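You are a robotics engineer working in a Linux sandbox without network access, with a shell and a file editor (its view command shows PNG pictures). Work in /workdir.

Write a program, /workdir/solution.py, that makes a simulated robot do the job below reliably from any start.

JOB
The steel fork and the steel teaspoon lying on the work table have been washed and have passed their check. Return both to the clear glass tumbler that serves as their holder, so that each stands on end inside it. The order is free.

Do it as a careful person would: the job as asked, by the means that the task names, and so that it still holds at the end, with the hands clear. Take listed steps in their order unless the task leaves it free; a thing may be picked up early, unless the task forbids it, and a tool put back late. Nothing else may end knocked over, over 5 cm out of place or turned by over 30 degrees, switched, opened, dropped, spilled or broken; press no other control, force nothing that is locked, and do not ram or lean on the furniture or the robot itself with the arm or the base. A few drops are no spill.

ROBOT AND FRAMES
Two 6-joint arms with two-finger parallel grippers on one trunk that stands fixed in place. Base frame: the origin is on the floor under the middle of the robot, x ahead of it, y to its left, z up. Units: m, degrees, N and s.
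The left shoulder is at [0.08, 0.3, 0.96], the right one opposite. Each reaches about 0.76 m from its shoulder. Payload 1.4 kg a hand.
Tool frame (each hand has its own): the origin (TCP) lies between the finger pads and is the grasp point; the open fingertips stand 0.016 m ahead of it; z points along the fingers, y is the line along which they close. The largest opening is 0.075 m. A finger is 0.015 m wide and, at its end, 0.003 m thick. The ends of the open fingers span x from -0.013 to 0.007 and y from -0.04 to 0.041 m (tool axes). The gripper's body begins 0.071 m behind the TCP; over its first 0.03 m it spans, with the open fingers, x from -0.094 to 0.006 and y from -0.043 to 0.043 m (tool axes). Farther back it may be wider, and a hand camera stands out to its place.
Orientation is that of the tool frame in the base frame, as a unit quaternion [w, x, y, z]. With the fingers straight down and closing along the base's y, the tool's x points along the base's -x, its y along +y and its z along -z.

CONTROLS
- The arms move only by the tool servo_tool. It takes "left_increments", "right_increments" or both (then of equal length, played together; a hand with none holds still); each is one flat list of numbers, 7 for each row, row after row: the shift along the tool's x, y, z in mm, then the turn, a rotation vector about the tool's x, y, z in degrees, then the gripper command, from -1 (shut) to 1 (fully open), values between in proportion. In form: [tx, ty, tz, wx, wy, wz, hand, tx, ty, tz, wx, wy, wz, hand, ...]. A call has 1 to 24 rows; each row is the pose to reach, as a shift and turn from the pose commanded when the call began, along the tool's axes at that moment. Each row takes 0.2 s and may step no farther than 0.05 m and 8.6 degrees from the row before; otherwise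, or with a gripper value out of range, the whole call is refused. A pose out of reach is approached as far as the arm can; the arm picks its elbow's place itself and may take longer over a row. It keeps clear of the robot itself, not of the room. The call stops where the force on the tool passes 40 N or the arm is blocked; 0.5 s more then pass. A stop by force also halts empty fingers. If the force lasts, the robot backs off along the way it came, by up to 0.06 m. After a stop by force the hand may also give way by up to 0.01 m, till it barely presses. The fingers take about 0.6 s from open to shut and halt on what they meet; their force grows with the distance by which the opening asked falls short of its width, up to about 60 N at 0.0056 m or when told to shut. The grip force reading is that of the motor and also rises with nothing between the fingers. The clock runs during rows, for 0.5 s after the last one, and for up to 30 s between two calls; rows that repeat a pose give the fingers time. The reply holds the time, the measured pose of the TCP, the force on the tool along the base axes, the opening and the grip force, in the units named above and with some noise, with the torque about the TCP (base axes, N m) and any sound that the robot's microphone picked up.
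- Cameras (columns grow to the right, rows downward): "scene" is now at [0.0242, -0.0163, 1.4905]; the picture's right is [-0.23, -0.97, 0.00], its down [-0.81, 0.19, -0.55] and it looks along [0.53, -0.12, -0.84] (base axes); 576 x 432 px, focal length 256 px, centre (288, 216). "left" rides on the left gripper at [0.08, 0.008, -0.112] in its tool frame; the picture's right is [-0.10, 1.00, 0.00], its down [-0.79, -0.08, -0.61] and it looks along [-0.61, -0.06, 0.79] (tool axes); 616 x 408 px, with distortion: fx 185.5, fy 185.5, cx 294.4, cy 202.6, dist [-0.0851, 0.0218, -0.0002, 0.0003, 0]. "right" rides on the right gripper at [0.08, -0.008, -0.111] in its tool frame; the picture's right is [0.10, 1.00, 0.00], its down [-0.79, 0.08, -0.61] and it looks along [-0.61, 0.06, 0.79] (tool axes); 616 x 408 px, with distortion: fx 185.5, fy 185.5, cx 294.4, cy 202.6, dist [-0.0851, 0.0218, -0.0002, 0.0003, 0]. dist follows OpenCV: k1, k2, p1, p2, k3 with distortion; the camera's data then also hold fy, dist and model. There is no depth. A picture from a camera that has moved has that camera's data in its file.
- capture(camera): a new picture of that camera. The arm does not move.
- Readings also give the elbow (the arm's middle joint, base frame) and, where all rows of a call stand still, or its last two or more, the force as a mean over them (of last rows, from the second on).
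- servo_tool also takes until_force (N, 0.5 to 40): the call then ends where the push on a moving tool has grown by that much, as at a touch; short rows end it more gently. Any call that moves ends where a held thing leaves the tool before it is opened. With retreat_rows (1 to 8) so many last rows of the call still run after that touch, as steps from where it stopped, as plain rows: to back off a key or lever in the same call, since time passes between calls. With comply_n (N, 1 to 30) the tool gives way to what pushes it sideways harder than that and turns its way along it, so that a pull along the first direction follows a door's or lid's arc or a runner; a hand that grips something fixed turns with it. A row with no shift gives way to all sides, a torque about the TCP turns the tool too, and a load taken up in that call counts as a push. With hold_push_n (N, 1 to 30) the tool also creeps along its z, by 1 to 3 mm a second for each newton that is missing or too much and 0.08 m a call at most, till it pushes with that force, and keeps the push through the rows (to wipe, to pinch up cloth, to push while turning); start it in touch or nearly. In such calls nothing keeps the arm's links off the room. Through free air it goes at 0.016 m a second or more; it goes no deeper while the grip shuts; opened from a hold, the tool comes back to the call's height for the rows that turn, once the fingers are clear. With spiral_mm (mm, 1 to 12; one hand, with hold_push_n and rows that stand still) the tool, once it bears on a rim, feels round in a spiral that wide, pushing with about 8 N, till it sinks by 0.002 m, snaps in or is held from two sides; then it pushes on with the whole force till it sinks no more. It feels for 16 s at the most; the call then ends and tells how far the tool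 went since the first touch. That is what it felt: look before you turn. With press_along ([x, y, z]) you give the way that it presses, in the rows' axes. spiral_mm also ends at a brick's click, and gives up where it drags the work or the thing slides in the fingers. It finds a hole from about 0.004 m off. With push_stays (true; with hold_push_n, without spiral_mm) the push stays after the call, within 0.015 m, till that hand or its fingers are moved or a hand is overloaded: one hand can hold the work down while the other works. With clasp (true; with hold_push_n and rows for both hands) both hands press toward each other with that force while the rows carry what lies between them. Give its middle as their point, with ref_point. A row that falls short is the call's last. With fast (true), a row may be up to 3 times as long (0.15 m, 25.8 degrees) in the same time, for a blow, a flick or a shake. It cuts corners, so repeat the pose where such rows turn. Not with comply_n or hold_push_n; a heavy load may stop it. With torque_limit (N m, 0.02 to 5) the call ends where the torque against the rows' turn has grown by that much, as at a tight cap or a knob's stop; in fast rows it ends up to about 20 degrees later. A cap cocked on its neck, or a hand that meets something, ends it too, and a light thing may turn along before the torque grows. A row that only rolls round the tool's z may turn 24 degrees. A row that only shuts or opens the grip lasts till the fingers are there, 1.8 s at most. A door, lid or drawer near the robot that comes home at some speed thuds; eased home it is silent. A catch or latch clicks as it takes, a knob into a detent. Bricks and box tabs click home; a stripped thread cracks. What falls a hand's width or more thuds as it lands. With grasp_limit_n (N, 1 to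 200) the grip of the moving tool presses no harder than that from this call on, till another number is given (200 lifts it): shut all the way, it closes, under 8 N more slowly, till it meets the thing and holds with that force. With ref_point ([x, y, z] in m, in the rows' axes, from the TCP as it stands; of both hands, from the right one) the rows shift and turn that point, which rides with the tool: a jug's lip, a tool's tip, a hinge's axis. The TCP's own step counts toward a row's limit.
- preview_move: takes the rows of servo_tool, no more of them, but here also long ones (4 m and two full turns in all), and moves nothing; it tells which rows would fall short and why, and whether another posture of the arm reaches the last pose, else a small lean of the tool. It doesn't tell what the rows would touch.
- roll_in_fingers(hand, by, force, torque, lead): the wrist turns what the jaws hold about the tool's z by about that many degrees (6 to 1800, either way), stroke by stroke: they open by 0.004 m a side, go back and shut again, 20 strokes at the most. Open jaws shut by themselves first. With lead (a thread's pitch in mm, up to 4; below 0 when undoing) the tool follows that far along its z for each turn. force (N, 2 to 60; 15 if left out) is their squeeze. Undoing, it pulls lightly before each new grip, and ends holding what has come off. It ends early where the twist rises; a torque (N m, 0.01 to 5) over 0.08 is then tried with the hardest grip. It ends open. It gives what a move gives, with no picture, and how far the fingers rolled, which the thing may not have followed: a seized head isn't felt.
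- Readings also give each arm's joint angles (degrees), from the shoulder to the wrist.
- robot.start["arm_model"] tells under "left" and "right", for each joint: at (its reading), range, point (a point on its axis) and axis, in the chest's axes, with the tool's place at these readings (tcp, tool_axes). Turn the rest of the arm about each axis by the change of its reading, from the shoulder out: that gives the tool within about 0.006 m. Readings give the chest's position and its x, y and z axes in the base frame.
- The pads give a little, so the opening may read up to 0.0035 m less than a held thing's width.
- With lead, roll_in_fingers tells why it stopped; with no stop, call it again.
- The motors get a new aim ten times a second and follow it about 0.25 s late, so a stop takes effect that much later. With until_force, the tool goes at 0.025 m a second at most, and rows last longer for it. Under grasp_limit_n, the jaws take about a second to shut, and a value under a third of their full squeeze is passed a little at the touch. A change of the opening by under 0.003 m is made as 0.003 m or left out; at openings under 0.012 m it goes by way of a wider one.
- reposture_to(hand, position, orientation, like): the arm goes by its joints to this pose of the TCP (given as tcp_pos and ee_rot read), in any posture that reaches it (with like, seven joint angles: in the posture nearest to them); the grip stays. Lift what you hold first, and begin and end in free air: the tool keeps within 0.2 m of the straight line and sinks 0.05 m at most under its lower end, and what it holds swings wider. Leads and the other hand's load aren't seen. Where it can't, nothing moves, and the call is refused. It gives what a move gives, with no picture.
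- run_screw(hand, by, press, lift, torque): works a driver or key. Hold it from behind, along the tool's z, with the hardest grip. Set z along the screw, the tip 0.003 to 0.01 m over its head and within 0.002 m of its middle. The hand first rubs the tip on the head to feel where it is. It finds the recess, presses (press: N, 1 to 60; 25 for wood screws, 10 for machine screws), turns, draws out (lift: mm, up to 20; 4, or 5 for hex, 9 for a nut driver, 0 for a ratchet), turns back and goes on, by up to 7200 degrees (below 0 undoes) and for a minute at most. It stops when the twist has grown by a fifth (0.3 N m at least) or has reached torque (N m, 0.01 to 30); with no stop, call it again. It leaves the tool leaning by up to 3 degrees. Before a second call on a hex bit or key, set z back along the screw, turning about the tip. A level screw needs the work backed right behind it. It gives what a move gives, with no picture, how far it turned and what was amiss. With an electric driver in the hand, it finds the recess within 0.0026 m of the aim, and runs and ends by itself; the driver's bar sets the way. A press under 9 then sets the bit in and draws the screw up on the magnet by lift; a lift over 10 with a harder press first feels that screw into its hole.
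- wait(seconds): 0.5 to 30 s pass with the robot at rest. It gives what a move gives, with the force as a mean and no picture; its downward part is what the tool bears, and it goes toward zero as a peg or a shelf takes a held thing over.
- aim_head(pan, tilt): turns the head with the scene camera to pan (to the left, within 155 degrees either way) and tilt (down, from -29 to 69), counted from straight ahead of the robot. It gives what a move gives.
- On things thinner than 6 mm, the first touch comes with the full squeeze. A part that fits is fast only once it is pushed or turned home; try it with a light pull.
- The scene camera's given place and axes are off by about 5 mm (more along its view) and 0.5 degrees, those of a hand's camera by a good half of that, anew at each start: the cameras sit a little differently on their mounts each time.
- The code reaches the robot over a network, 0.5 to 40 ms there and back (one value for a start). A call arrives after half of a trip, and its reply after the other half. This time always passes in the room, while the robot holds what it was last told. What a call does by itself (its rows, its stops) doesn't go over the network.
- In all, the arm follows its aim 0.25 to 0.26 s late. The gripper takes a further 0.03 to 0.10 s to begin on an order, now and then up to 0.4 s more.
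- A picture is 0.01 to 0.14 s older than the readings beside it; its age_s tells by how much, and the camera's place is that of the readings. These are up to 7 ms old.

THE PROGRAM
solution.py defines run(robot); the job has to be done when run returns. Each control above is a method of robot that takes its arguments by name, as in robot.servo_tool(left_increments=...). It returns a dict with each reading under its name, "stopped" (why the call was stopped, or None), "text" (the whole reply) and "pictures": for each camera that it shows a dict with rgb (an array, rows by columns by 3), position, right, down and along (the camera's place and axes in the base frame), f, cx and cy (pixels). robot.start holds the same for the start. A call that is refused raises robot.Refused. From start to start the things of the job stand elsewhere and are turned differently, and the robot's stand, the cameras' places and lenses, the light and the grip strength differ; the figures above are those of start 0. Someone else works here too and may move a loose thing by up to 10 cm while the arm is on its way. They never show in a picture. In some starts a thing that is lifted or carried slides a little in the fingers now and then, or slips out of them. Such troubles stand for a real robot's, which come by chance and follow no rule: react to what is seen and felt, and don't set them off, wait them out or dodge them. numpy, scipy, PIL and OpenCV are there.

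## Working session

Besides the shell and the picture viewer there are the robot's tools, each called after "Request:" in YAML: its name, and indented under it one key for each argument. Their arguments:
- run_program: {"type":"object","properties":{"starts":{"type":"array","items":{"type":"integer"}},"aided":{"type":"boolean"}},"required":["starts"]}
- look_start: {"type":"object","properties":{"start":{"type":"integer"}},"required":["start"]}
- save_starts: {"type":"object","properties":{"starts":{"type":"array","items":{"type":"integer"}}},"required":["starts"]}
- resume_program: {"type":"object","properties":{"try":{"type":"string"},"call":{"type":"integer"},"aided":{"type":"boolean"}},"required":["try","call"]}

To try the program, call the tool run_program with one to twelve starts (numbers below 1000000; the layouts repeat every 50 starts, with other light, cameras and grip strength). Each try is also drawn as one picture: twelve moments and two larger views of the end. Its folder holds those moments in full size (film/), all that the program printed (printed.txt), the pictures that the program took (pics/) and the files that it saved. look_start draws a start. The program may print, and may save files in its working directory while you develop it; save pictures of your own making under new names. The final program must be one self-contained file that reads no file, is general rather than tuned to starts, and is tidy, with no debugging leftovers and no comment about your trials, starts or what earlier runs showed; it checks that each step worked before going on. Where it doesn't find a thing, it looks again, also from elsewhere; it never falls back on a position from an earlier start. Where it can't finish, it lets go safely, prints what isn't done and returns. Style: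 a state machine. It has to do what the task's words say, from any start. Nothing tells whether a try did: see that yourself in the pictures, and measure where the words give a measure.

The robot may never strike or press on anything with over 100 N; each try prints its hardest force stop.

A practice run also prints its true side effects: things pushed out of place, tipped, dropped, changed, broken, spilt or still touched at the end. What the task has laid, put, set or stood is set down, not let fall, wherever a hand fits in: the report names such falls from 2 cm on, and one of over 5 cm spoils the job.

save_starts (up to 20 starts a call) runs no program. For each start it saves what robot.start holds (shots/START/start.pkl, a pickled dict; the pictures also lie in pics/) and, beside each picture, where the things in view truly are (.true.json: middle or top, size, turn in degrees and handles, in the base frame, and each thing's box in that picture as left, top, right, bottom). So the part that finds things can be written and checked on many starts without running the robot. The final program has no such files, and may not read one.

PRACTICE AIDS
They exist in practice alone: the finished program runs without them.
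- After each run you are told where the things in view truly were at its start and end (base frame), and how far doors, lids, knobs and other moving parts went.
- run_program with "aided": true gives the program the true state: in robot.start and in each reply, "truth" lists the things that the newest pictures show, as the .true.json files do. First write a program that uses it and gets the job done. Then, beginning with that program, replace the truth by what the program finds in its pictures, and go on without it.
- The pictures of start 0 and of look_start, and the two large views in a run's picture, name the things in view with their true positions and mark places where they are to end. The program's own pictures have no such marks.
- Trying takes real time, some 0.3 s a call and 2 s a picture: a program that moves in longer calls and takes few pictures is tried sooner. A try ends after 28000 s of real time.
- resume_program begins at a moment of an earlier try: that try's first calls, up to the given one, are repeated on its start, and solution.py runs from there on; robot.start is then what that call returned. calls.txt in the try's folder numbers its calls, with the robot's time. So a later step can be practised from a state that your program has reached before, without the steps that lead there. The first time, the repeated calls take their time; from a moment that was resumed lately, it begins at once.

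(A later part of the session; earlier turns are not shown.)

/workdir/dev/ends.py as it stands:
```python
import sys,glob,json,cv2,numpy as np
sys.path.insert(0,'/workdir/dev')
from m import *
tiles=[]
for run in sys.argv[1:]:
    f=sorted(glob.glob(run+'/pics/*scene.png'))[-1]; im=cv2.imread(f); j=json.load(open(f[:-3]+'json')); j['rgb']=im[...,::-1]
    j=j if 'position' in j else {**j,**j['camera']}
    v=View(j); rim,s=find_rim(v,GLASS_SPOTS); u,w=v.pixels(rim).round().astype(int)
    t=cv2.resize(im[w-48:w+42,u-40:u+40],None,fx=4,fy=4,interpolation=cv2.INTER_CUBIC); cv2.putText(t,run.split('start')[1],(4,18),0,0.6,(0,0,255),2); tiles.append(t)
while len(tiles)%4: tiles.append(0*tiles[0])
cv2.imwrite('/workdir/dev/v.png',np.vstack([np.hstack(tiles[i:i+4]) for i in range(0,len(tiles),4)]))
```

Request:
run_program:
  starts: [533,586,558,559,565,578,580,595,555,579,592,598]
  aided: true

```text
start 533: the program ran to its end; ended at 295 s after 150 calls; force stops 0; side effects: none; picture: runs/065_start533/film.png
truly, at the start (base frame, m): fork middle [0.563, 0.193, 0.911], turned -102.0 degrees; tumbler top [0.749, -0.029, 0.912], turned 178.0 degrees; teaspoon middle [0.459, -0.237, 0.907], turned -157.0 degrees; cutlery drawer middle [0.556, 0.077, 0.768], slid to 0.0 (shut 0.0, open 0.34); utensil drawer middle [0.556, -0.5, 0.768], slid to 0.0 (shut 0.0, open 0.34)
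truly, at the end (base frame, m): fork middle [0.776, -0.01, 0.993], turned -157.0 degrees; tumbler top [0.749, -0.029, 0.912], turned 178.0 degrees; teaspoon middle [0.766, -0.033, 0.969], turned -155.0 degrees; utensil drawer middle [0.556, -0.5, 0.768], slid to 0.0 (shut 0.0, open 0.34)
truly, parts that move: cutlery drawer slides from 0 (shut) to 340 (open) mm: 0 at the start, 0 to 0 on the way, 0 at the end; utensil drawer slides from 0 (shut) to 340 (open) mm: 0 at the start, 0 to 0 on the way, 0 at the end; wire clamp lever turns from 0 (shut) to 155 (open) degrees: -0 at the start, -0 to -0 on the way, -0 at the end; wire clamp bow slides from 0 (shut) to 9 (open) mm: 1.5 at the start, 1.5 to 1.5 on the way, 1.5 at the end; wooden jar lid turns from 0 (shut) to 125 (open) degrees: -0 at the start, -0 to -0 on the way, -0 at the end; wire clamp loop turns from 0 (shut) to 235 (open) degrees: -0.3 at the start, -0.3 to -0.3 on the way, -0.3 at the end
Setback in step 'lay': the left hand was stopped: stopped in row 11 (left hand): the held thing left the tool; the commanded pose is now the measured one
Setback in step 'approach': the fork is not where it was seen
The teaspoon stands in the glass.
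The fork stands in the glass.

start 586: the program ran to its end; ended at 582 s after 271 calls; force stops 0; side effects: none; picture: runs/065_start586/film.png
truly, at the start (base frame, m): fork middle [0.535, 0.141, 0.911], turned 45.0 degrees; tumbler top [0.783, -0.016, 0.912], turned -98.0 degrees; teaspoon middle [0.588, -0.132, 0.907], turned -31.0 degrees; utensil drawer middle [0.606, -0.5, 0.768], slid to 0.0 (shut 0.0, open 0.34); cutlery drawer middle [0.606, 0.077, 0.768], slid to 0.0 (shut 0.0, open 0.34)
truly, at the end (base frame, m): fork middle [0.782, -0.049, 0.993], turned 78.0 degrees; tumbler top [0.782, -0.016, 0.912], turned -99.0 degrees; teaspoon middle [0.764, -0.009, 0.97], turned -69.0 degrees
truly, parts that move: utensil drawer slides from 0 (shut) to 340 (open) mm: 0 at the start, 0 to 0 on the way, 0 at the end; cutlery drawer slides from 0 (shut) to 340 (open) mm: 0 at the start, 0 to 0 on the way, 0 at the end; wire clamp lever turns from 0 (shut) to 155 (open) degrees: -0 at the start, -0 to -0 on the way, -0 at the end; wooden jar lid turns from 0 (shut) to 125 (open) degrees: -0 at the start, -0 to -0 on the way, -0 at the end; wire clamp bow slides from 0 (shut) to 9 (open) mm: 1.5 at the start, 1.5 to 1.5 on the way, 1.5 at the end; wire clamp loop turns from 0 (shut) to 235 (open) degrees: -0.3 at the start, -0.3 to -0.3 on the way, -0.3 at the end
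Setback in step 'sight': the left hand was stopped: stopped in row 12 (left hand): the held thing left the tool; the commanded pose is now the measured one
Setback in step 'lay': the left hand was stopped: stopped in row 16 (left hand): the held thing left the tool; the commanded pose is now the measured one
Setback in step 'pinch': the left hand was stopped: stopped in row 7 (left hand): the held thing left the tool; the commanded pose is now the measured one
Setback in step 'sight': the left hand was stopped: stopped in row 10 (left hand): the held thing left the tool; the commanded pose is now the measured one
The teaspoon stands in the glass.
Not confirmed: the fork was put in the glass but is not seen.

start 558: the program ran to its end; ended at 478 s after 228 calls; force stops 0; side effects: none; picture: runs/065_start558/film.png
truly, at the start (base frame, m): fork middle [0.496, 0.142, 0.911], turned 66.0 degrees; tumbler top [0.771, -0.013, 0.912], turned 14.0 degrees; teaspoon middle [0.532, -0.141, 0.907], turned -55.0 degrees; cutlery drawer middle [0.556, 0.077, 0.768], slid to 0.0 (shut 0.0, open 0.34); utensil drawer middle [0.556, -0.5, 0.768], slid to 0.0 (shut 0.0, open 0.34)
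truly, at the end (base frame, m): fork middle [0.746, -0.032, 0.992], turned 25.0 degrees; tumbler top [0.772, -0.013, 0.912], turned 14.0 degrees; teaspoon middle [0.755, -0.014, 0.968], turned 37.0 degrees
truly, parts that move: cutlery drawer slides from 0 (shut) to 340 (open) mm: 0 at the start, 0 to 0 on the way, 0 at the end; utensil drawer slides from 0 (shut) to 340 (open) mm: 0 at the start, 0 to 0 on the way, 0 at the end; wire clamp lever turns from 0 (shut) to 155 (open) degrees: -0 at the start, -0 to -0 on the way, -0 at the end; wooden jar lid turns from 0 (shut) to 125 (open) degrees: -0 at the start, -0 to -0 on the way, -0 at the end; wire clamp bow slides from 0 (shut) to 9 (open) mm: 1.5 at the start, 1.5 to 1.5 on the way, 1.5 at the end; wire clamp loop turns from 0 (shut) to 235 (open) degrees: -0.3 at the start, -0.3 to -0.3 on the way, -0.3 at the end
Setback in step 'sight': the right hand was stopped: stopped in row 8 (right hand): the held thing left the tool; the commanded pose is now the measured one
Setback in step 'sight': the right hand was stopped: stopped in row 11 (right hand): the held thing left the tool; the commanded pose is now the measured one
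Setback in step 'lay': the right hand was stopped: stopped in row 13 (right hand): the held thing left the tool; the commanded pose is now the measured one
Not confirmed: the teaspoon was put in the glass but is not seen.
Not confirmed: the fork was put in the glass but is not seen.

start 559: the program ran to its end; ended at 288 s after 155 calls; force stops 0; side effects: none; picture: runs/065_start559/film.png
truly, at the start (base frame, m): fork middle [0.49, 0.082, 0.911], turned 87.0 degrees; tumbler top [0.702, 0.081, 0.912], turned 99.0 degrees; teaspoon middle [0.554, -0.089, 0.907], turned 154.0 degrees; utensil drawer middle [0.606, -0.5, 0.768], slid to 0.0 (shut 0.0, open 0.34); cutlery drawer middle [0.606, 0.077, 0.768], slid to 0.0 (shut 0.0, open 0.34)
truly, at the end (base frame, m): fork middle [0.73, 0.067, 0.99], turned 155.0 degrees; teaspoon middle [0.73, 0.074, 0.976], turned -147.0 degrees
truly, parts that move: utensil drawer slides from 0 (shut) to 340 (open) mm: 0 at the start, 0 to 0 on the way, 0 at the end; cutlery drawer slides from 0 (shut) to 340 (open) mm: 0 at the start, 0 to 0 on the way, 0 at the end; wire clamp lever turns from 0 (shut) to 155 (open) degrees: -0 at the start, -0 to -0 on the way, -0 at the end; wire clamp bow slides from 0 (shut) to 9 (open) mm: 1.5 at the start, 1.5 to 1.5 on the way, 1.5 at the end; wooden jar lid turns from 0 (shut) to 125 (open) degrees: -0 at the start, -0 to -0 on the way, -0 at the end; wire clamp loop turns from 0 (shut) to 235 (open) degrees: -0.3 at the start, -0.3 to -0.3 on the way, -0.3 at the end
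Setback in step 'pinch': the left hand was stopped: stopped in row 8 (left hand): the held thing left the tool; the commanded pose is now the measured one
Setback in step 'sight': the left hand was stopped: stopped in row 7 (left hand): the held thing left the tool; the commanded pose is now the measured one
The teaspoon stands in the glass.
The fork stands in the glass.

start 565: the program ran to its end; ended at 311 s after 158 calls; force stops 0; side effects: none; picture: runs/065_start565/film.png
truly, at the start (base frame, m): fork middle [0.427, 0.056, 0.911], turned -72.0 degrees; tumbler top [0.761, -0.084, 0.912], turned 2.0 degrees; teaspoon middle [0.595, -0.109, 0.907], turned 42.0 degrees; cutlery drawer middle [0.556, 0.077, 0.768], slid to 0.0 (shut 0.0, open 0.34); utensil drawer middle [0.556, -0.5, 0.768], slid to 0.0 (shut 0.0, open 0.34)
truly, at the end (base frame, m): fork middle [0.789, -0.078, 0.992], turned -168.0 degrees; tumbler top [0.761, -0.084, 0.912], turned 2.0 degrees; teaspoon middle [0.789, -0.077, 0.975], turned 147.0 degrees; utensil drawer middle [0.556, -0.5, 0.768], slid to 0.0 (shut 0.0, open 0.34)
truly, parts that move: cutlery drawer slides from 0 (shut) to 340 (open) mm: 0 at the start, 0 to 0 on the way, 0 at the end; utensil drawer slides from 0 (shut) to 340 (open) mm: 0 at the start, 0 to 0 on the way, 0 at the end; wire clamp lever turns from 0 (shut) to 155 (open) degrees: -0 at the start, -0 to -0 on the way, -0 at the end; wooden jar lid turns from 0 (shut) to 125 (open) degrees: -0 at the start, -0 to -0 on the way, -0 at the end
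Setback in step 'lay': the right hand was stopped: stopped in row 11 (right hand): the held thing left the tool; the commanded pose is now the measured one
Setback in step 'pinch': the right hand was stopped: stopped in row 6 (right hand): the held thing left the tool; the commanded pose is now the measured one
The teaspoon stands in the glass.
The fork stands in the glass.

start 578: the program ran to its end; ended at 143 s after 74 calls; force stops 0; side effects: none; picture: runs/065_start578/film.png
truly, at the start (base frame, m): fork middle [0.489, -0.1, 0.911], turned -86.0 degrees; tumbler top [0.818, -0.214, 0.912], turned 22.0 degrees; teaspoon middle [0.449, -0.286, 0.907], turned -177.0 degrees; cutlery drawer middle [0.606, -0.073, 0.768], slid to 0.0 (shut 0.0, open 0.34)
truly, at the end (base frame, m): fork middle [0.843, -0.199, 0.992], turned -152.0 degrees; tumbler top [0.818, -0.214, 0.912], turned 22.0 degrees; teaspoon middle [0.842, -0.198, 0.975], turned 166.0 degrees
truly, parts that move: cutlery drawer slides from 0 (shut) to 340 (open) mm: 0 at the start, 0 to 0 on the way, 0 at the end; utensil drawer slides from 0 (shut) to 340 (open) mm: 0 at the start, 0 to 0 on the way, 0 at the end; wire clamp lever turns from 0 (shut) to 155 (open) degrees: -0 at the start, -0 to -0 on the way, -0 at the end; wire clamp bow slides from 0 (shut) to 9 (open) mm: 1.5 at the start, 1.5 to 1.5 on the way, 1.5 at the end; wooden jar lid turns from 0 (shut) to 125 (open) degrees: -0 at the start, -0 to -0 on the way, -0 at the end
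The teaspoon stands in the glass.
The fork stands in the glass.

start 580: the program ran to its end; ended at 274 s after 138 calls; force stops 0; side effects: none; picture: runs/065_start580/film.png
truly, at the start (base frame, m): fork middle [0.505, 0.142, 0.911], turned -67.0 degrees; tumbler top [0.764, -0.028, 0.912], turned -140.0 degrees; teaspoon middle [0.525, -0.099, 0.907], turned 116.0 degrees; utensil drawer middle [0.606, -0.45, 0.768], slid to 0.0 (shut 0.0, open 0.34); cutlery drawer middle [0.606, 0.127, 0.768], slid to 0.0 (shut 0.0, open 0.34)
truly, at the end (base frame, m): fork middle [0.792, -0.014, 0.991], turned -154.0 degrees; tumbler top [0.764, -0.028, 0.912], turned -140.0 degrees; teaspoon middle [0.793, -0.028, 0.975], turned 131.0 degrees
truly, parts that move: utensil drawer slides from 0 (shut) to 340 (open) mm: 0 at the start, 0 to 0 on the way, 0 at the end; cutlery drawer slides from 0 (shut) to 340 (open) mm: 0 at the start, 0 to 0 on the way, 0 at the end; wire clamp lever turns from 0 (shut) to 155 (open) degrees: -0 at the start, -0 to -0 on the way, -0 at the end; wooden jar lid turns from 0 (shut) to 125 (open) degrees: -0 at the start, -0 to -0 on the way, -0 at the end; wire clamp bow slides from 0 (shut) to 9 (open) mm: 1.5 at the start, 1.5 to 1.5 on the way, 1.5 at the end; wire clamp loop turns from 0 (shut) to 235 (open) degrees: -0.3 at the start, -0.3 to -0.3 on the way, -0.3 at the end
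Setback in step 'approach': the teaspoon is not where it was seen
Setback in step 'pinch': the teaspoon is not where it was seen
The teaspoon stands in the glass.
The fork stands in the glass.

start 595: the program ran to its end; ended at 182 s after 101 calls; force stops 0; side effects: none; picture: runs/065_start595/film.png
truly, at the start (base frame, m): fork middle [0.491, 0.109, 0.911], turned 59.0 degrees; tumbler top [0.7, -0.023, 0.912], turned 20.0 degrees; teaspoon middle [0.347, -0.111, 0.907], turned -162.0 degrees; cutlery drawer middle [0.506, 0.127, 0.768], slid to 0.0 (shut 0.0, open 0.34); utensil drawer middle [0.506, -0.45, 0.768], slid to 0.0 (shut 0.0, open 0.34)
truly, at the end (base frame, m): fork middle [0.73, -0.029, 0.99], turned 168.0 degrees; tumbler top [0.7, -0.023, 0.912], turned 20.0 degrees; teaspoon middle [0.729, -0.02, 0.975], turned -124.0 degrees; utensil drawer middle [0.506, -0.45, 0.768], slid to 0.0 (shut 0.0, open 0.34)
truly, parts that move: cutlery drawer slides from 0 (shut) to 340 (open) mm: 0 at the start, 0 to 0 on the way, 0 at the end; utensil drawer slides from 0 (shut) to 340 (open) mm: 0 at the start, 0 to 0 on the way, 0 at the end; wire clamp lever turns from 0 (shut) to 155 (open) degrees: -0 at the start, -0 to -0 on the way, -0 at the end; wire clamp bow slides from 0 (shut) to 9 (open) mm: 1.5 at the start, 1.5 to 1.5 on the way, 1.5 at the end; wooden jar lid turns from 0 (shut) to 125 (open) degrees: -0 at the start, -0 to -0 on the way, -0 at the end; wire clamp loop turns from 0 (shut) to 235 (open) degrees: -0.3 at the start, -0.3 to -0.3 on the way, -0.3 at the end
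The teaspoon stands in the glass.
The fork stands in the glass.

start 555: the program ran to its end; ended at 167 s after 92 calls; force stops 0; side effects: none; picture: runs/065_start555/film.png
truly, at the start (base frame, m): fork middle [0.444, 0.033, 0.911], turned -49.0 degrees; tumbler top [0.589, -0.059, 0.912], turned -88.0 degrees; teaspoon middle [0.471, -0.188, 0.907], turned -170.0 degrees; utensil drawer middle [0.506, -0.55, 0.768], slid to 0.0 (shut 0.0, open 0.34); cutlery drawer middle [0.506, 0.027, 0.768], slid to 0.0 (shut 0.0, open 0.34)
truly, at the end (base frame, m): fork middle [0.619, -0.051, 0.99], turned -163.0 degrees; tumbler top [0.589, -0.059, 0.912], turned -88.0 degrees; teaspoon middle [0.615, -0.045, 0.975], turned -103.0 degrees; utensil drawer middle [0.506, -0.55, 0.768], slid to 0.0 (shut 0.0, open 0.34)
truly, parts that move: utensil drawer slides from 0 (shut) to 340 (open) mm: 0 at the start, 0 to 0 on the way, 0 at the end; cutlery drawer slides from 0 (shut) to 340 (open) mm: 0 at the start, 0 to 0 on the way, 0 at the end; wire clamp lever turns from 0 (shut) to 155 (open) degrees: -0 at the start, -0 to -0 on the way, -0 at the end; wire clamp bow slides from 0 (shut) to 9 (open) mm: 1.5 at the start, 1.5 to 1.5 on the way, 1.5 at the end; wooden jar lid turns from 0 (shut) to 125 (open) degrees: -0 at the start, -0 to -0 on the way, -0 at the end; wire clamp loop turns from 0 (shut) to 235 (open) degrees: -0.3 at the start, -0.3 to -0.3 on the way, -0.3 at the end
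The teaspoon stands in the glass.
The fork stands in the glass.

start 579: the program ran to its end; ended at 200 s after 100 calls; force stops 0; side effects: none; picture: runs/065_start579/film.png
truly, at the start (base frame, m): fork middle [0.492, 0.087, 0.911], turned -124.0 degrees; tumbler top [0.706, -0.109, 0.912], turned -27.0 degrees; teaspoon middle [0.446, -0.126, 0.907], turned -144.0 degrees; utensil drawer middle [0.606, -0.5, 0.768], slid to 0.0 (shut 0.0, open 0.34); cutlery drawer middle [0.606, 0.077, 0.768], slid to 0.0 (shut 0.0, open 0.34); tumbler middle [0.706, -0.109, 0.946], turned -27.0 degrees
truly, at the end (base frame, m): fork middle [0.717, -0.106, 1.025], turned -161.0 degrees; tumbler top [0.706, -0.109, 0.912], turned -27.0 degrees; teaspoon middle [0.719, -0.105, 0.967], turned -155.0 degrees
truly, parts that move: utensil drawer slides from 0 (shut) to 340 (open) mm: 0 at the start, 0 to 0 on the way, 0 at the end; cutlery drawer slides from 0 (shut) to 340 (open) mm: 0 at the start, 0 to 0 on the way, 0 at the end; wire clamp lever turns from 0 (shut) to 155 (open) degrees: -0 at the start, -0 to -0 on the way, -0 at the end; wooden jar lid turns from 0 (shut) to 125 (open) degrees: -0 at the start, -0 to -0 on the way, -0 at the end; wire clamp loop turns from 0 (shut) to 235 (open) degrees: -0.3 at the start, -0.3 to -0.3 on the way, -0.3 at the end; wire clamp bow slides from 0 (shut) to 9 (open) mm: 1.5 at the start, 1.5 to 1.5 on the way, 1.5 at the end
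Setback in step 'approach': the fork is not where it was seen
The teaspoon stands in the glass.
The fork stands in the glass.

start 592: the program ran to its end; ended at 178 s after 95 calls; force stops 0; side effects: none; picture: runs/065_start592/film.png
truly, at the start (base frame, m): fork middle [0.443, 0.058, 0.911], turned 118.0 degrees; tumbler top [0.754, -0.004, 0.912], turned -50.0 degrees; teaspoon middle [0.476, -0.101, 0.907], turned -8.0 degrees; utensil drawer middle [0.506, -0.55, 0.768], slid to 0.0 (shut 0.0, open 0.34); cutlery drawer middle [0.506, 0.027, 0.768], slid to 0.0 (shut 0.0, open 0.34)
truly, at the end (base frame, m): fork middle [0.782, -0.017, 0.99], turned 154.0 degrees; tumbler top [0.754, -0.004, 0.912], turned -50.0 degrees; teaspoon middle [0.782, -0.01, 0.975], turned -141.0 degrees; utensil drawer middle [0.506, -0.55, 0.768], slid to 0.0 (shut 0.0, open 0.34)
truly, parts that move: utensil drawer slides from 0 (shut) to 340 (open) mm: 0 at the start, 0 to 0 on the way, 0 at the end; cutlery drawer slides from 0 (shut) to 340 (open) mm: 0 at the start, 0 to 0 on the way, 0 at the end; wire clamp lever turns from 0 (shut) to 155 (open) degrees: -0 at the start, -0 to -0 on the way, -0 at the end; wire clamp bow slides from 0 (shut) to 9 (open) mm: 1.5 at the start, 1.5 to 1.5 on the way, 1.5 at the end; wire clamp loop turns from 0 (shut) to 235 (open) degrees: -0.3 at the start, -0.3 to -0.3 on the way, -0.3 at the end; wooden jar lid turns from 0 (shut) to 125 (open) degrees: -0 at the start, -0 to -0 on the way, -0 at the end
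The teaspoon stands in the glass.
The fork stands in the glass.

start 598: the program ran to its end; ended at 501 s after 273 calls; force stops 0; side effects: none; picture: runs/065_start598/film.png
truly, at the start (base frame, m): fork middle [0.482, 0.06, 0.911], turned 135.0 degrees; tumbler top [0.755, -0.004, 0.912], turned -174.0 degrees; teaspoon middle [0.555, -0.105, 0.907], turned 3.0 degrees; cutlery drawer middle [0.556, 0.077, 0.768], slid to 0.0 (shut 0.0, open 0.34); utensil drawer middle [0.556, -0.5, 0.768], slid to 0.0 (shut 0.0, open 0.34)
truly, at the end (base frame, m): fork middle [0.783, -0.015, 0.99], turned 158.0 degrees; tumbler top [0.754, -0.004, 0.912], turned -174.0 degrees; teaspoon middle [0.783, -0.008, 0.975], turned -138.0 degrees; utensil drawer middle [0.556, -0.5, 0.768], slid to 0.0 (shut 0.0, open 0.34)
truly, parts that move: cutlery drawer slides from 0 (shut) to 340 (open) mm: 0 at the start, 0 to 0 on the way, 0 at the end; utensil drawer slides from 0 (shut) to 340 (open) mm: 0 at the start, 0 to 0 on the way, 0 at the end; wire clamp lever turns from 0 (shut) to 155 (open) degrees: -0 at the start, -0 to -0 on the way, -0 at the end; wooden jar lid turns from 0 (shut) to 125 (open) degrees: -0 at the start, -0 to -0 on the way, -0 at the end; wire clamp loop turns from 0 (shut) to 235 (open) degrees: -0.3 at the start, -0.3 to -0.3 on the way, -0.3 at the end; wire clamp bow slides from 0 (shut) to 9 (open) mm: 1.5 at the start, 1.5 to 1.5 on the way, 1.5 at the end
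Setback in step 'sight': the right hand was stopped: stopped in row 10 (right hand): the held thing left the tool; the commanded pose is now the measured one
Setback in step 'pinch': the right hand was stopped: stopped in row 8 (right hand): the held thing left the tool; the commanded pose is now the measured one
Setback in step 'sight': the right hand was stopped: stopped in row 7 (right hand): the held thing left the tool; the commanded pose is now the measured one
Setback in step 'pinch': the right hand was stopped: stopped in row 9 (right hand): the held thing left the tool; the commanded pose is now the measured one
Setback in step 'insert': the fork met something on its way down
The teaspoon stands in the glass.
The fork stands in the glass.
```

```bash
cd /workdir && for s in 579 598; do grep -E "^(insert|release|END)|SETB|sight_rim" runs/065_start$s/trace.txt | cut -c1-170; done; tail -9 runs/065_start579/trace.txt | cut -c1-170; for s in 586 558; do grep -E "^(insert|release|END|scout)|find_standing" runs/065_start$s/trace.txt | cut -c1-170; done; python dev/ends.py runs/065*
```

```text
      sight_rim 0.94 give [-0.5  0.1 -0.8] glass [1 0]
insert call 20 t 38 gap 6.5 true-model(ahead,left,up) [1 0 1] z [1.031, 1.152] tilt 53 lag -7 cost 0.4
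release call 31 t 53 gap 6.5 true-model(ahead,left,up) [-1 -2  1] z [0.914, 1.053] tilt 75 lag 8 
  SETBACK Setback('the fork is not where it was seen')
      sight_rim 0.89 give [ 0.8 -0.   0.8] glass [ 0 -1]
insert call 81 t 167 gap 8.1 true-model(ahead,left,up) [-2 -1  0] z [0.989, 1.177] tilt 67 lag -12 cost 1.6
release call 94 t 186 gap 8.1 true-model(ahead,left,up) [-7 -1  5] z [0.929, 1.121] tilt 71 lag 8 
END 100 199.9 [('fork', array([11,  3, 33]), [0.929, 1.121], 71), ('teaspoon', array([ 13,   4, -25]), [0.906, 1.029], 54)]
  SETBACK Setback('the right hand was stopped: stopped in row 10 (right hand): the held thing left the tool; the commanded pose is now the measured one')
  SETBACK Setback('the right hand was stopped: stopped in row 8 (right hand): the held thing left the tool; the commanded pose is now the measured one')
  SETBACK Setback('the right hand was stopped: stopped in row 7 (right hand): the held thing left the tool; the commanded pose is now the measured one')
  SETBACK Setback('the right hand was stopped: stopped in row 9 (right hand): the held thing left the tool; the commanded pose is now the measured one')
      sight_rim 0.91 give [-1.5 -0.8 -2. ] glass [0 2]
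insert call 178 t 327 gap 6.5 true-model(ahead,left,up) [-1  4  2] z [1.027, 1.161] tilt 65 lag 1 cost 1.8
release call 189 t 343 gap 6.5 true-model(ahead,left,up) [-3  3  3] z [0.911, 1.052] tilt 79 lag 3 
      sight_rim 0.70 give [-0.6  0.2 -2.8] glass [-2  2]
insert call 211 t 389 gap 8.0 true-model(ahead,left,up) [-3 -3 -4] z [1.0, 1.175] tilt 56 lag -2 cost 3.2
  SETBACK Setback('the fork met something on its way down')
      sight_rim 0.75 give [-0.1  0.4 -1.8] glass [-2  1]
insert call 253 t 461 gap 7.6 true-model(ahead,left,up) [-3 -3  3] z [1.011, 1.174] tilt 49 lag -1 cost 2.6
release call 265 t 482 gap 7.6 true-model(ahead,left,up) [-4 -3  3] z [0.915, 1.111] tilt 77 lag -0 
END 273 501.3 [('fork', array([ 29, -11,  -2]), [0.902, 1.078], 58), ('teaspoon', array([ 29,  -4, -17]), [0.905, 1.045], 73)]
      find_standing teaspoon 0.44 at [ 0.73  -0.103  0.968] hd -152 err [11  2  1] yaw -155.0 tilt 54 z [0.906, 1.029]
      find_standing fork 0.41 at [ 0.754 -0.11   1.007] hd -164 err [ 37  -4 -18] yaw -161.0 tilt 71 z [0.929, 1.121]
      find_standing fork 0.48 at [ 0.754 -0.109  1.006] hd -155 err [ 37  -3 -19] yaw -161.0 tilt 71 z [0.929, 1.121]
      find_lying teaspoon 0.03 at [0.677 0.325 0.907] hd -165 err [-42 430 -60] yaw -155.0 tilt 54 z [0.906, 1.029]
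      find_lying fork 0.04 at [0.672 0.237 0.911] hd -84 err [ -45  343 -114] yaw -161.0 tilt 71 z [0.929, 1.121]
plan call 100 t 200   
finish call 100 t 200   
report call 100 t 200   
END 100 199.9 [('fork', array([11,  3, 33]), [0.929, 1.121], 71), ('teaspoon', array([ 13,   4, -25]), [0.906, 1.029], 54)]
insert call 90 t 159 gap 1.9 true-model(ahead,left,up) [ 14 -12  -7] z [0.989, 1.129] tilt 100 lag 5 cost 6.6
release call 103 t 181 gap 1.5 true-model(ahead,left,up) [ 11  -9 -11] z [0.911, 1.052] tilt 99 lag 9 
      find_standing teaspoon 0.04 at [ 0.775 -0.028  0.97 ] hd -4 err [  1 -23   4] yaw -60.0 tilt 132 z [0.91, 1.023]
scout call 111 t 200   
      find_standing teaspoon -0.18 at [ 0.771 -0.022  0.97 ] hd -19 err [ -3 -17   4] yaw -60.0 tilt 132 z [0.91, 1.023]
      find_standing teaspoon -0.03 at [ 0.765 -0.037  0.973] hd 12 err [ -9 -32   7] yaw -60.0 tilt 132 z [0.91, 1.023]
      find_standing teaspoon -0.14 at [ 0.771 -0.02   0.97 ] hd -20 err [ -3 -15   4] yaw -60.0 tilt 132 z [0.91, 1.023]
      find_standing teaspoon 0.01 at [ 0.761 -0.03   0.973] hd -4 err [-13 -25   7] yaw -60.0 tilt 132 z [0.91, 1.023]
      find_standing teaspoon 0.02 at [ 0.78 -0.03  0.97] hd 17 err [  6 -25   4] yaw -60.0 tilt 132 z [0.91, 1.023]
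      find_standing teaspoon 0.02 at [ 0.78  -0.033  0.971] hd 9 err [  6 -28   5] yaw -60.0 tilt 132 z [0.91, 1.023]
      find_standing teaspoon 0.02 at [ 0.776 -0.029  0.971] hd 0 err [  2 -24   5] yaw -60.0 tilt 132 z [0.91, 1.023]
      find_standing teaspoon 0.03 at [ 0.782 -0.033  0.971] hd 25 err [  8 -28   5] yaw -60.0 tilt 132 z [0.91, 1.023]
      find_standing teaspoon 0.01 at [ 0.782 -0.033  0.971] hd 27 err [  8 -28   5] yaw -60.0 tilt 132 z [0.91, 1.023]
insert call 237 t 487 gap 2.2 true-model(ahead,left,up) [-1  6 -2] z [0.982, 1.174] tilt 96 lag -3 cost 7.2
release call 249 t 509 gap 2.2 true-model(ahead,left,up) [ 2  6 -1] z [0.912, 1.11] tilt 96 lag 5 
      find_standing teaspoon 0.25 at [ 0.794 -0.037  0.973] hd 63 err [ 30 -28   3] yaw -69.0 tilt 67 z [0.904, 1.037]
      find_standing fork 0.14 at [ 0.79  -0.046  0.991] hd 82 err [ 8  3 -2] yaw 78.0 tilt 62 z [0.903, 1.084]
      find_standing fork 0.05 at [0.763 0.003 0.988] hd -24 err [-19  52  -5] yaw 78.0 tilt 62 z [0.903, 1.084]
scout call 257 t 528   
      find_standing teaspoon -0.02 at [ 0.766 -0.005  0.969] hd -59 err [ 2  4 -1] yaw -69.0 tilt 67 z [0.904, 1.037]
      find_standing fork -0.12 at [0.761 0.014 0.995] hd -79 err [-21  63   2] yaw 78.0 tilt 62 z [0.903, 1.084]
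      find_standing teaspoon 0.20 at [ 0.778 -0.035  0.97 ] hd 48 err [ 14 -26   0] yaw -69.0 tilt 67 z [0.904, 1.037]
      find_standing fork 0.05 at [0.758 0.005 0.993] hd -76 err [-24  54   0] yaw 78.0 tilt 62 z [0.903, 1.084]
      find_standing fork 0.00 at [0.758 0.005 0.993] hd -77 err [-24  54   0] yaw 78.0 tilt 62 z [0.903, 1.084]
      find_standing teaspoon 0.01 at [ 0.765 -0.02   0.971] hd -33 err [  1 -11   1] yaw -69.0 tilt 67 z [0.904, 1.037]
      find_standing fork -0.15 at [0.763 0.012 0.996] hd -80 err [-19  61   3] yaw 78.0 tilt 62 z [0.903, 1.084]
      find_standing teaspoon 0.20 at [ 0.776 -0.036  0.97 ] hd 54 err [ 12 -27   0] yaw -69.0 tilt 67 z [0.904, 1.037]
      find_standing fork 0.06 at [ 0.753 -0.004  0.99 ] hd -7 err [-29  45  -3] yaw 78.0 tilt 62 z [0.903, 1.084]
      find_standing fork 0.03 at [ 0.754 -0.003  0.99 ] hd -8 err [-28  46  -3] yaw 78.0 tilt 62 z [0.903, 1.084]
END 271 582.2 [('fork', array([  0, -33,   1]), [0.903, 1.084], 62), ('teaspoon', array([-18,   7, -22]), [0.904, 1.037], 67)]
insert call 48 t 88 gap 2.0 true-model(ahead,left,up) [5 5 0] z [1.028, 1.17] tilt 102 lag -1 cost 3.7
release call 59 t 105 gap 1.8 true-model(ahead,left,up) [3 0 4] z [0.915, 1.056] tilt 104 lag 2 
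      find_standing teaspoon -0.13 at [ 0.8   -0.023  0.972] hd 121 err [43 -6  4] yaw 44.0 tilt 55 z [0.906, 1.031]
scout call 67 t 124   
      find_standing teaspoon 0.09 at [ 0.768 -0.027  0.967] hd 47 err [ 11 -10  -1] yaw 44.0 tilt 55 z [0.906, 1.031]
      find_standing teaspoon -0.02 at [ 0.761 -0.022  0.969] hd 45 err [ 4 -5  1] yaw 44.0 tilt 55 z [0.906, 1.031]
      find_standing teaspoon 0.04 at [ 0.768 -0.027  0.967] hd 56 err [ 11 -10  -1] yaw 44.0 tilt 55 z [0.906, 1.031]
      find_standing teaspoon -0.06 at [ 0.765 -0.019  0.968] hd 44 err [ 8 -2  0] yaw 44.0 tilt 55 z [0.906, 1.031]
      find_standing teaspoon -0.15 at [ 0.799 -0.021  0.971] hd 123 err [42 -4  3] yaw 44.0 tilt 55 z [0.906, 1.031]
      find_standing teaspoon -0.13 at [ 0.799 -0.021  0.971] hd 127 err [42 -4  3] yaw 44.0 tilt 55 z [0.906, 1.031]
      find_standing teaspoon -0.12 at [ 0.798 -0.02   0.97 ] hd 126 err [41 -3  2] yaw 44.0 tilt 55 z [0.906, 1.031]
      find_standing teaspoon -0.12 at [ 0.797 -0.022  0.97 ] hd 125 err [40 -5  2] yaw 44.0 tilt 55 z [0.906, 1.031]
      find_standing teaspoon -0.12 at [ 0.798 -0.019  0.97 ] hd 129 err [41 -2  2] yaw 44.0 tilt 55 z [0.906, 1.031]
insert call 197 t 391 gap 2.3 true-model(ahead,left,up) [ 4  2 -6] z [0.99, 1.187] tilt 92 lag -2 cost 3.4
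release call 208 t 408 gap 2.3 true-model(ahead,left,up) [1 1 0] z [0.913, 1.11] tilt 92 lag 2 
      find_standing teaspoon 0.08 at [ 0.781 -0.031  0.968] hd 104 err [ 26 -17   0] yaw 37.0 tilt 55 z [0.906, 1.031]
      find_standing fork -0.11 at [ 0.783 -0.048  0.99 ] hd 105 err [ 37 -16  -2] yaw 25.0 tilt 60 z [0.902, 1.082]
scout call 216 t 428   
      find_standing teaspoon -0.07 at [ 0.77  -0.035  0.972] hd 39 err [ 15 -21   4] yaw 37.0 tilt 55 z [0.906, 1.031]
      find_standing fork -0.04 at [ 0.759 -0.043  0.993] hd 50 err [ 13 -11   1] yaw 25.0 tilt 60 z [0.902, 1.082]
      find_standing teaspoon 0.13 at [ 0.809 -0.018  0.979] hd 122 err [54 -4 11] yaw 37.0 tilt 55 z [0.906, 1.031]
      find_standing fork 0.08 at [ 0.814 -0.024  0.999] hd 158 err [68  8  7] yaw 25.0 tilt 60 z [0.902, 1.082]
      find_standing teaspoon -0.05 at [ 0.768 -0.035  0.972] hd 38 err [ 13 -21   4] yaw 37.0 tilt 55 z [0.906, 1.031]
      find_standing fork -0.03 at [ 0.748 -0.033  0.99 ] hd 20 err [ 2 -1 -2] yaw 25.0 tilt 60 z [0.902, 1.082]
      find_standing teaspoon 0.13 at [ 0.763 -0.019  0.969] hd 36 err [ 8 -5  1] yaw 37.0 tilt 55 z [0.906, 1.031]
      find_standing fork 0.05 at [ 0.817 -0.023  1.007] hd 138 err [71  9 15] yaw 25.0 tilt 60 z [0.902, 1.082]
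END 228 477.7 [('fork', array([-26, -19,   0]), [0.902, 1.082], 60), ('teaspoon', array([-17,  -1, -24]), [0.906, 1.031], 55)]
```

View /workdir/dev/v.png

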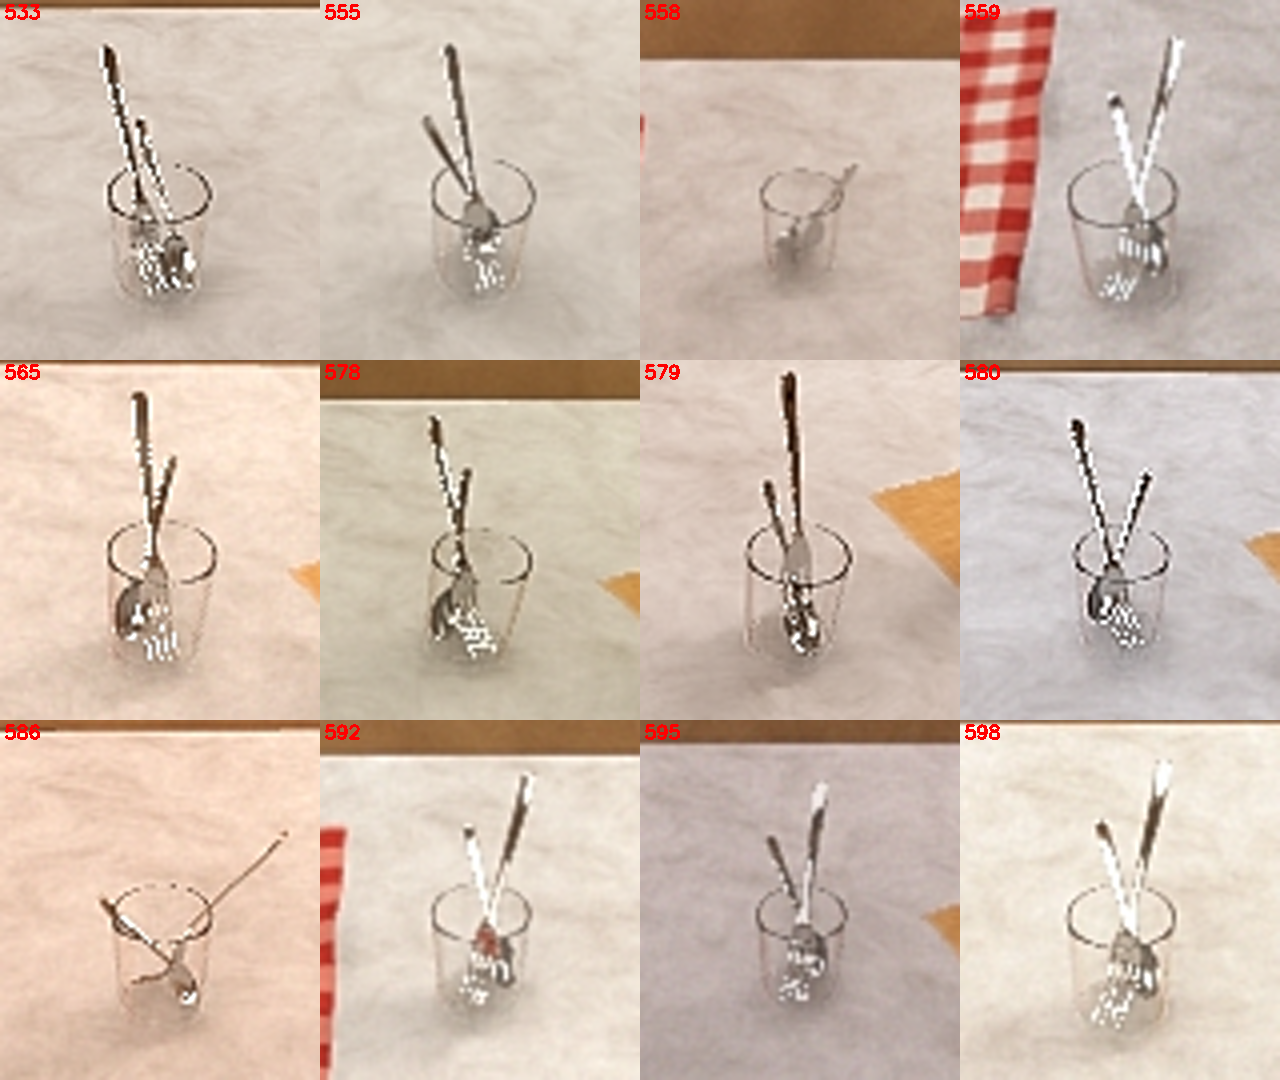

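```bash
cd /workdir && for s in 558 586; do grep -E "^(insert|lay|sight|pinch)|grasp|SETB|find_near (fork|teaspoon) " runs/065_start$s/trace.txt | cut -c1-150; done
```

```text
      grasp right z [ 0.    0.17 -0.98] x [1. 0. 0.] st 0.078 awk 0.3 lay (array([ 0.46, -0.18,  0.9 ]), -60) 7.2s
      find_near teaspoon 0.91 at [ 0.536 -0.143  0.909] hd -50 err [ 4 -2  2] yaw -55.0 tilt 0 z [0.9, 0.914]
pinch call 9 t 25   
      find_near teaspoon 0.85 at [ 0.538 -0.14   0.906] hd -50 err [ 6  1 -1] yaw -55.0 tilt 0 z [0.9, 0.914]
lay call 20 t 40 gap 5.9  
      grasp right z [-0.01  0.   -1.  ] x [ 1.    0.   -0.01] st 0.094 awk 0.0 lay None 0.0s
      find_near teaspoon 0.86 at [ 0.46  -0.182  0.909] hd -61 err [ 5 -2  2] yaw -65.0 tilt 18 z [0.896, 0.919]
pinch call 37 t 71   
      find_near teaspoon 0.83 at [ 0.463 -0.182  0.907] hd -62 err [ 8 -2  0] yaw -65.0 tilt 18 z [0.896, 0.919]
sight call 46 t 83 gap 2.0  
insert call 48 t 88 gap 2.0 true-model(ahead,left,up) [5 5 0] z [1.028, 1.17] tilt 102 lag -1 cost 3.7
      grasp left z [-0.5  -0.15 -0.85] x [ 0.87 -0.09 -0.49] st 0.102 awk 1.0 lay (array([ 0.43, -0.12,  0.9 ]), 90) 2.1s
      find_near fork 0.76 at [0.495 0.129 0.908] hd 65 err [ -1 -13  -3] yaw 66.0 tilt 0 z [0.9, 0.922]
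pinch call 82 t 183   
      find_near fork 0.77 at [0.495 0.132 0.911] hd 65 err [ -1 -10   0] yaw 66.0 tilt 0 z [0.9, 0.922]
lay call 90 t 194 gap 7.0  
      grasp right z [-0.12  0.   -0.99] x [ 0.99  0.   -0.12] st 0.126 awk 0.0 lay None 0.0s
      find_near fork 0.70 at [ 0.425 -0.106  0.916] hd 95 err [-10  -3   5] yaw 90.0 tilt 0 z [0.9, 0.922]
pinch call 103 t 223   
      find_near fork 0.70 at [ 0.427 -0.107  0.91 ] hd 95 err [-8 -4 -1] yaw 90.0 tilt 0 z [0.9, 0.922]
sight call 114 t 238 gap 8.1  
  SETBACK Setback('the right hand was stopped: stopped in row 8 (right hand): the held thing left the tool; the commanded pose is now the measured one
      grasp right z [ 0.   -0.17 -0.98] x [1. 0. 0.] st 0.102 awk 0.3 lay (array([ 0.46, -0.15,  0.9 ]), 120) 2.2s
      find_near fork 0.61 at [ 0.473 -0.085  0.908] hd 127 err [-6 -7 -3] yaw 122.0 tilt 0 z [0.9, 0.922]
pinch call 122 t 257   
      find_near fork 0.93 at [ 0.474 -0.084  0.91 ] hd 126 err [-5 -6 -1] yaw 122.0 tilt 0 z [0.9, 0.922]
lay call 132 t 271 gap 6.6  
      grasp right z [-0.12  0.   -0.99] x [ 0.99  0.   -0.12] st 0.126 awk 0.0 lay None 0.0s
      find_near fork 0.74 at [ 0.453 -0.152  0.912] hd 122 err [-10  -6   1] yaw 118.0 tilt 0 z [0.9, 0.922]
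pinch call 147 t 296   
      find_near fork 0.83 at [ 0.457 -0.152  0.91 ] hd 121 err [-6 -6 -1] yaw 118.0 tilt 0 z [0.9, 0.922]
sight call 157 t 310 gap 8.1  
  SETBACK Setback('the right hand was stopped: stopped in row 11 (right hand): the held thing left the tool; the commanded pose is now the measured on
      grasp right z [-0.5  -0.15 -0.85] x [ 0.87 -0.09 -0.49] st 0.102 awk 1.0 lay (array([ 0.46, -0.18,  0.9 ]), 120) 2.2s
      find_near fork 0.84 at [ 0.554 -0.099  0.908] hd 157 err [-6 -9 -3] yaw 153.0 tilt 0 z [0.9, 0.922]
pinch call 165 t 331   
      find_near fork 0.86 at [ 0.561 -0.099  0.906] hd 155 err [ 1 -9 -5] yaw 153.0 tilt 0 z [0.9, 0.922]
lay call 176 t 347 gap 6.2  
  SETBACK Setback('the right hand was stopped: stopped in row 13 (right hand): the held thing left the tool; the commanded pose is now the measured on
      grasp right z [-0.12  0.   -0.99] x [ 0.99  0.   -0.12] st 0.126 awk 0.0 lay None 0.0s
      find_near fork 0.26 at [ 0.46  -0.169  0.916] hd 117 err [-16   2   7] yaw 116.0 tilt 99 z [0.89, 0.928]
pinch call 184 t 365   
      find_near fork 0.35 at [ 0.472 -0.187  0.91 ] hd 117 err [ -4 -16   1] yaw 116.0 tilt 99 z [0.89, 0.928]
sight call 195 t 386 gap 2.3  
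insert call 197 t 391 gap 2.3 true-model(ahead,left,up) [ 4  2 -6] z [0.99, 1.187] tilt 92 lag -2 cost 3.4
      grasp right z [ 0.5   0.15 -0.85] x [-0.87  0.09 -0.49] st 0.078 awk 1.2 lay (array([ 0.52, -0.15,  0.9 ]), -45) 3.4s
      find_near teaspoon 0.71 at [ 0.597 -0.125  0.919] hd -31 err [ 9  7 12] yaw -31.0 tilt 0 z [0.9, 0.914]
pinch call 8 t 21   
      find_near teaspoon 0.71 at [ 0.597 -0.129  0.919] hd -31 err [ 9  3 12] yaw -31.0 tilt 0 z [0.9, 0.914]
lay call 16 t 32 gap 1.9  
      grasp right z [ 0.    0.17 -0.98] x [1. 0. 0.] st 0.078 awk 0.3 lay (array([ 0.52, -0.24,  0.9 ]), -60) 1.3s
      find_near teaspoon 0.89 at [ 0.511 -0.137  0.909] hd -62 err [ 1 18  2] yaw -65.0 tilt 13 z [0.897, 0.918]
pinch call 29 t 60   
      find_near teaspoon 0.76 at [ 0.51  -0.139  0.914] hd -62 err [ 0 16  7] yaw -65.0 tilt 13 z [0.897, 0.918]
lay call 37 t 71 gap 2.2  
      grasp right z [ 0.    0.17 -0.98] x [1. 0. 0.] st 0.078 awk 0.3 lay (array([ 0.49, -0.27,  0.9 ]), -75) 1.3s
      find_near teaspoon 0.85 at [ 0.517 -0.239  0.906] hd -87 err [ 3 12 -1] yaw -87.0 tilt 18 z [0.896, 0.919]
pinch call 51 t 100   
      find_near teaspoon 0.81 at [ 0.516 -0.24   0.913] hd -87 err [ 2 11  6] yaw -87.0 tilt 18 z [0.896, 0.919]
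lay call 59 t 111 gap 5.9  
      grasp right z [ 0.1   0.   -0.99] x [0.99 0.   0.1 ] st 0.094 awk 0.0 lay None 0.0s
      find_near teaspoon 0.86 at [ 0.491 -0.265  0.907] hd -75 err [ 2 12  0] yaw -75.0 tilt 18 z [0.896, 0.919]
pinch call 73 t 139   
      find_near teaspoon 0.80 at [ 0.489 -0.265  0.909] hd -75 err [ 0 12  2] yaw -75.0 tilt 18 z [0.896, 0.919]
sight call 81 t 150 gap 6.7  
insert call 90 t 159 gap 1.9 true-model(ahead,left,up) [ 14 -12  -7] z [0.989, 1.129] tilt 100 lag 5 cost 6.6
      grasp left z [ 0.22  0.   -0.98] x [0.98 0.   0.22] st 0.126 awk 0.1 lay None 0.0s
      find_near fork 0.78 at [0.534 0.134 0.907] hd 43 err [-1 -7 -4] yaw 45.0 tilt 0 z [0.9, 0.922]
pinch call 128 t 262   
      find_near fork 0.92 at [0.534 0.134 0.918] hd 43 err [-1 -7  7] yaw 45.0 tilt 0 z [0.9, 0.922]
sight call 137 t 275 gap 8.5  
  SETBACK Setback('the left hand was stopped: stopped in row 12 (left hand): the held thing left the tool; the commanded pose is now the measured one'
      grasp left z [ 0.   -0.34 -0.94] x [1. 0. 0.] st 0.102 awk 1.2 lay (array([0.52, 0.21, 0.9 ]), 60) 1.8s
      find_near fork 0.85 at [0.556 0.023 0.914] hd 46 err [ 0 -8  3] yaw 47.0 tilt 0 z [0.9, 0.922]
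pinch call 147 t 301   
      find_near fork 0.87 at [0.553 0.023 0.919] hd 47 err [-3 -8  8] yaw 47.0 tilt 0 z [0.9, 0.922]
lay call 155 t 314 gap 6.7  
  SETBACK Setback('the left hand was stopped: stopped in row 16 (left hand): the held thing left the tool; the commanded pose is now the measured one'
      grasp left z [ 0.1   0.   -0.99] x [0.99 0.   0.1 ] st 0.126 awk 0.0 lay None 0.0s
      find_near fork 0.76 at [0.525 0.179 0.906] hd 52 err [-1 -7 -5] yaw 54.0 tilt 0 z [0.9, 0.922]
pinch call 165 t 340   
      find_near fork 0.72 at [0.527 0.182 0.916] hd 54 err [ 1 -4  5] yaw 54.0 tilt 0 z [0.9, 0.922]
  SETBACK Setback('the left hand was stopped: stopped in row 7 (left hand): the held thing left the tool; the commanded pose is now the measured one')
      grasp left z [ 0.1   0.   -0.99] x [0.99 0.   0.1 ] st 0.126 awk 0.0 lay None 0.0s
      find_near fork 0.78 at [0.523 0.182 0.915] hd 53 err [ 3 -2  4] yaw 54.0 tilt 0 z [0.9, 0.922]
pinch call 183 t 375   
      find_near fork 0.80 at [0.522 0.181 0.916] hd 52 err [ 2 -3  5] yaw 54.0 tilt 0 z [0.9, 0.922]
sight call 191 t 386 gap 8.1  
  SETBACK Setback('the left hand was stopped: stopped in row 10 (left hand): the held thing left the tool; the commanded pose is now the measured one'
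      grasp left z [-0.41 -0.16 -0.9 ] x [-0.91  0.07  0.4 ] st 0.102 awk 1.0 lay (array([0.46, 0.24, 0.9 ]), 90) 1.8s
      find_near fork 0.72 at [0.572 0.129 0.907] hd 78 err [ 3 -1 -4] yaw 81.0 tilt 0 z [0.9, 0.922]
      grasp left z [-0.17 -0.34 -0.93] x [ 0.98 -0.06 -0.16] st 0.102 awk 1.3 lay (array([0.49, 0.24, 0.9 ]), 75) 1.6s
      find_near fork 0.84 at [0.571 0.123 0.912] hd 81 err [ 2 -7  1] yaw 81.0 tilt 0 z [0.9, 0.922]
pinch call 204 t 423   
      find_near fork 0.89 at [0.569 0.128 0.919] hd 80 err [ 0 -2  8] yaw 81.0 tilt 0 z [0.9, 0.922]
lay call 212 t 435 gap 6.7  
      grasp left z [-0.01  0.   -1.  ] x [ 1.    0.   -0.01] st 0.126 awk 0.0 lay None 0.0s
      find_near fork 0.40 at [0.499 0.233 0.91 ] hd 76 err [-1 -1  1] yaw 81.0 tilt 99 z [0.89, 0.928]
pinch call 226 t 464   
      find_near fork 0.37 at [0.498 0.23  0.916] hd 75 err [-2 -4  7] yaw 81.0 tilt 99 z [0.89, 0.928]
sight call 235 t 482 gap 2.2  
insert call 237 t 487 gap 2.2 true-model(ahead,left,up) [-1  6 -2] z [0.982, 1.174] tilt 96 lag -3 cost 7.2
```

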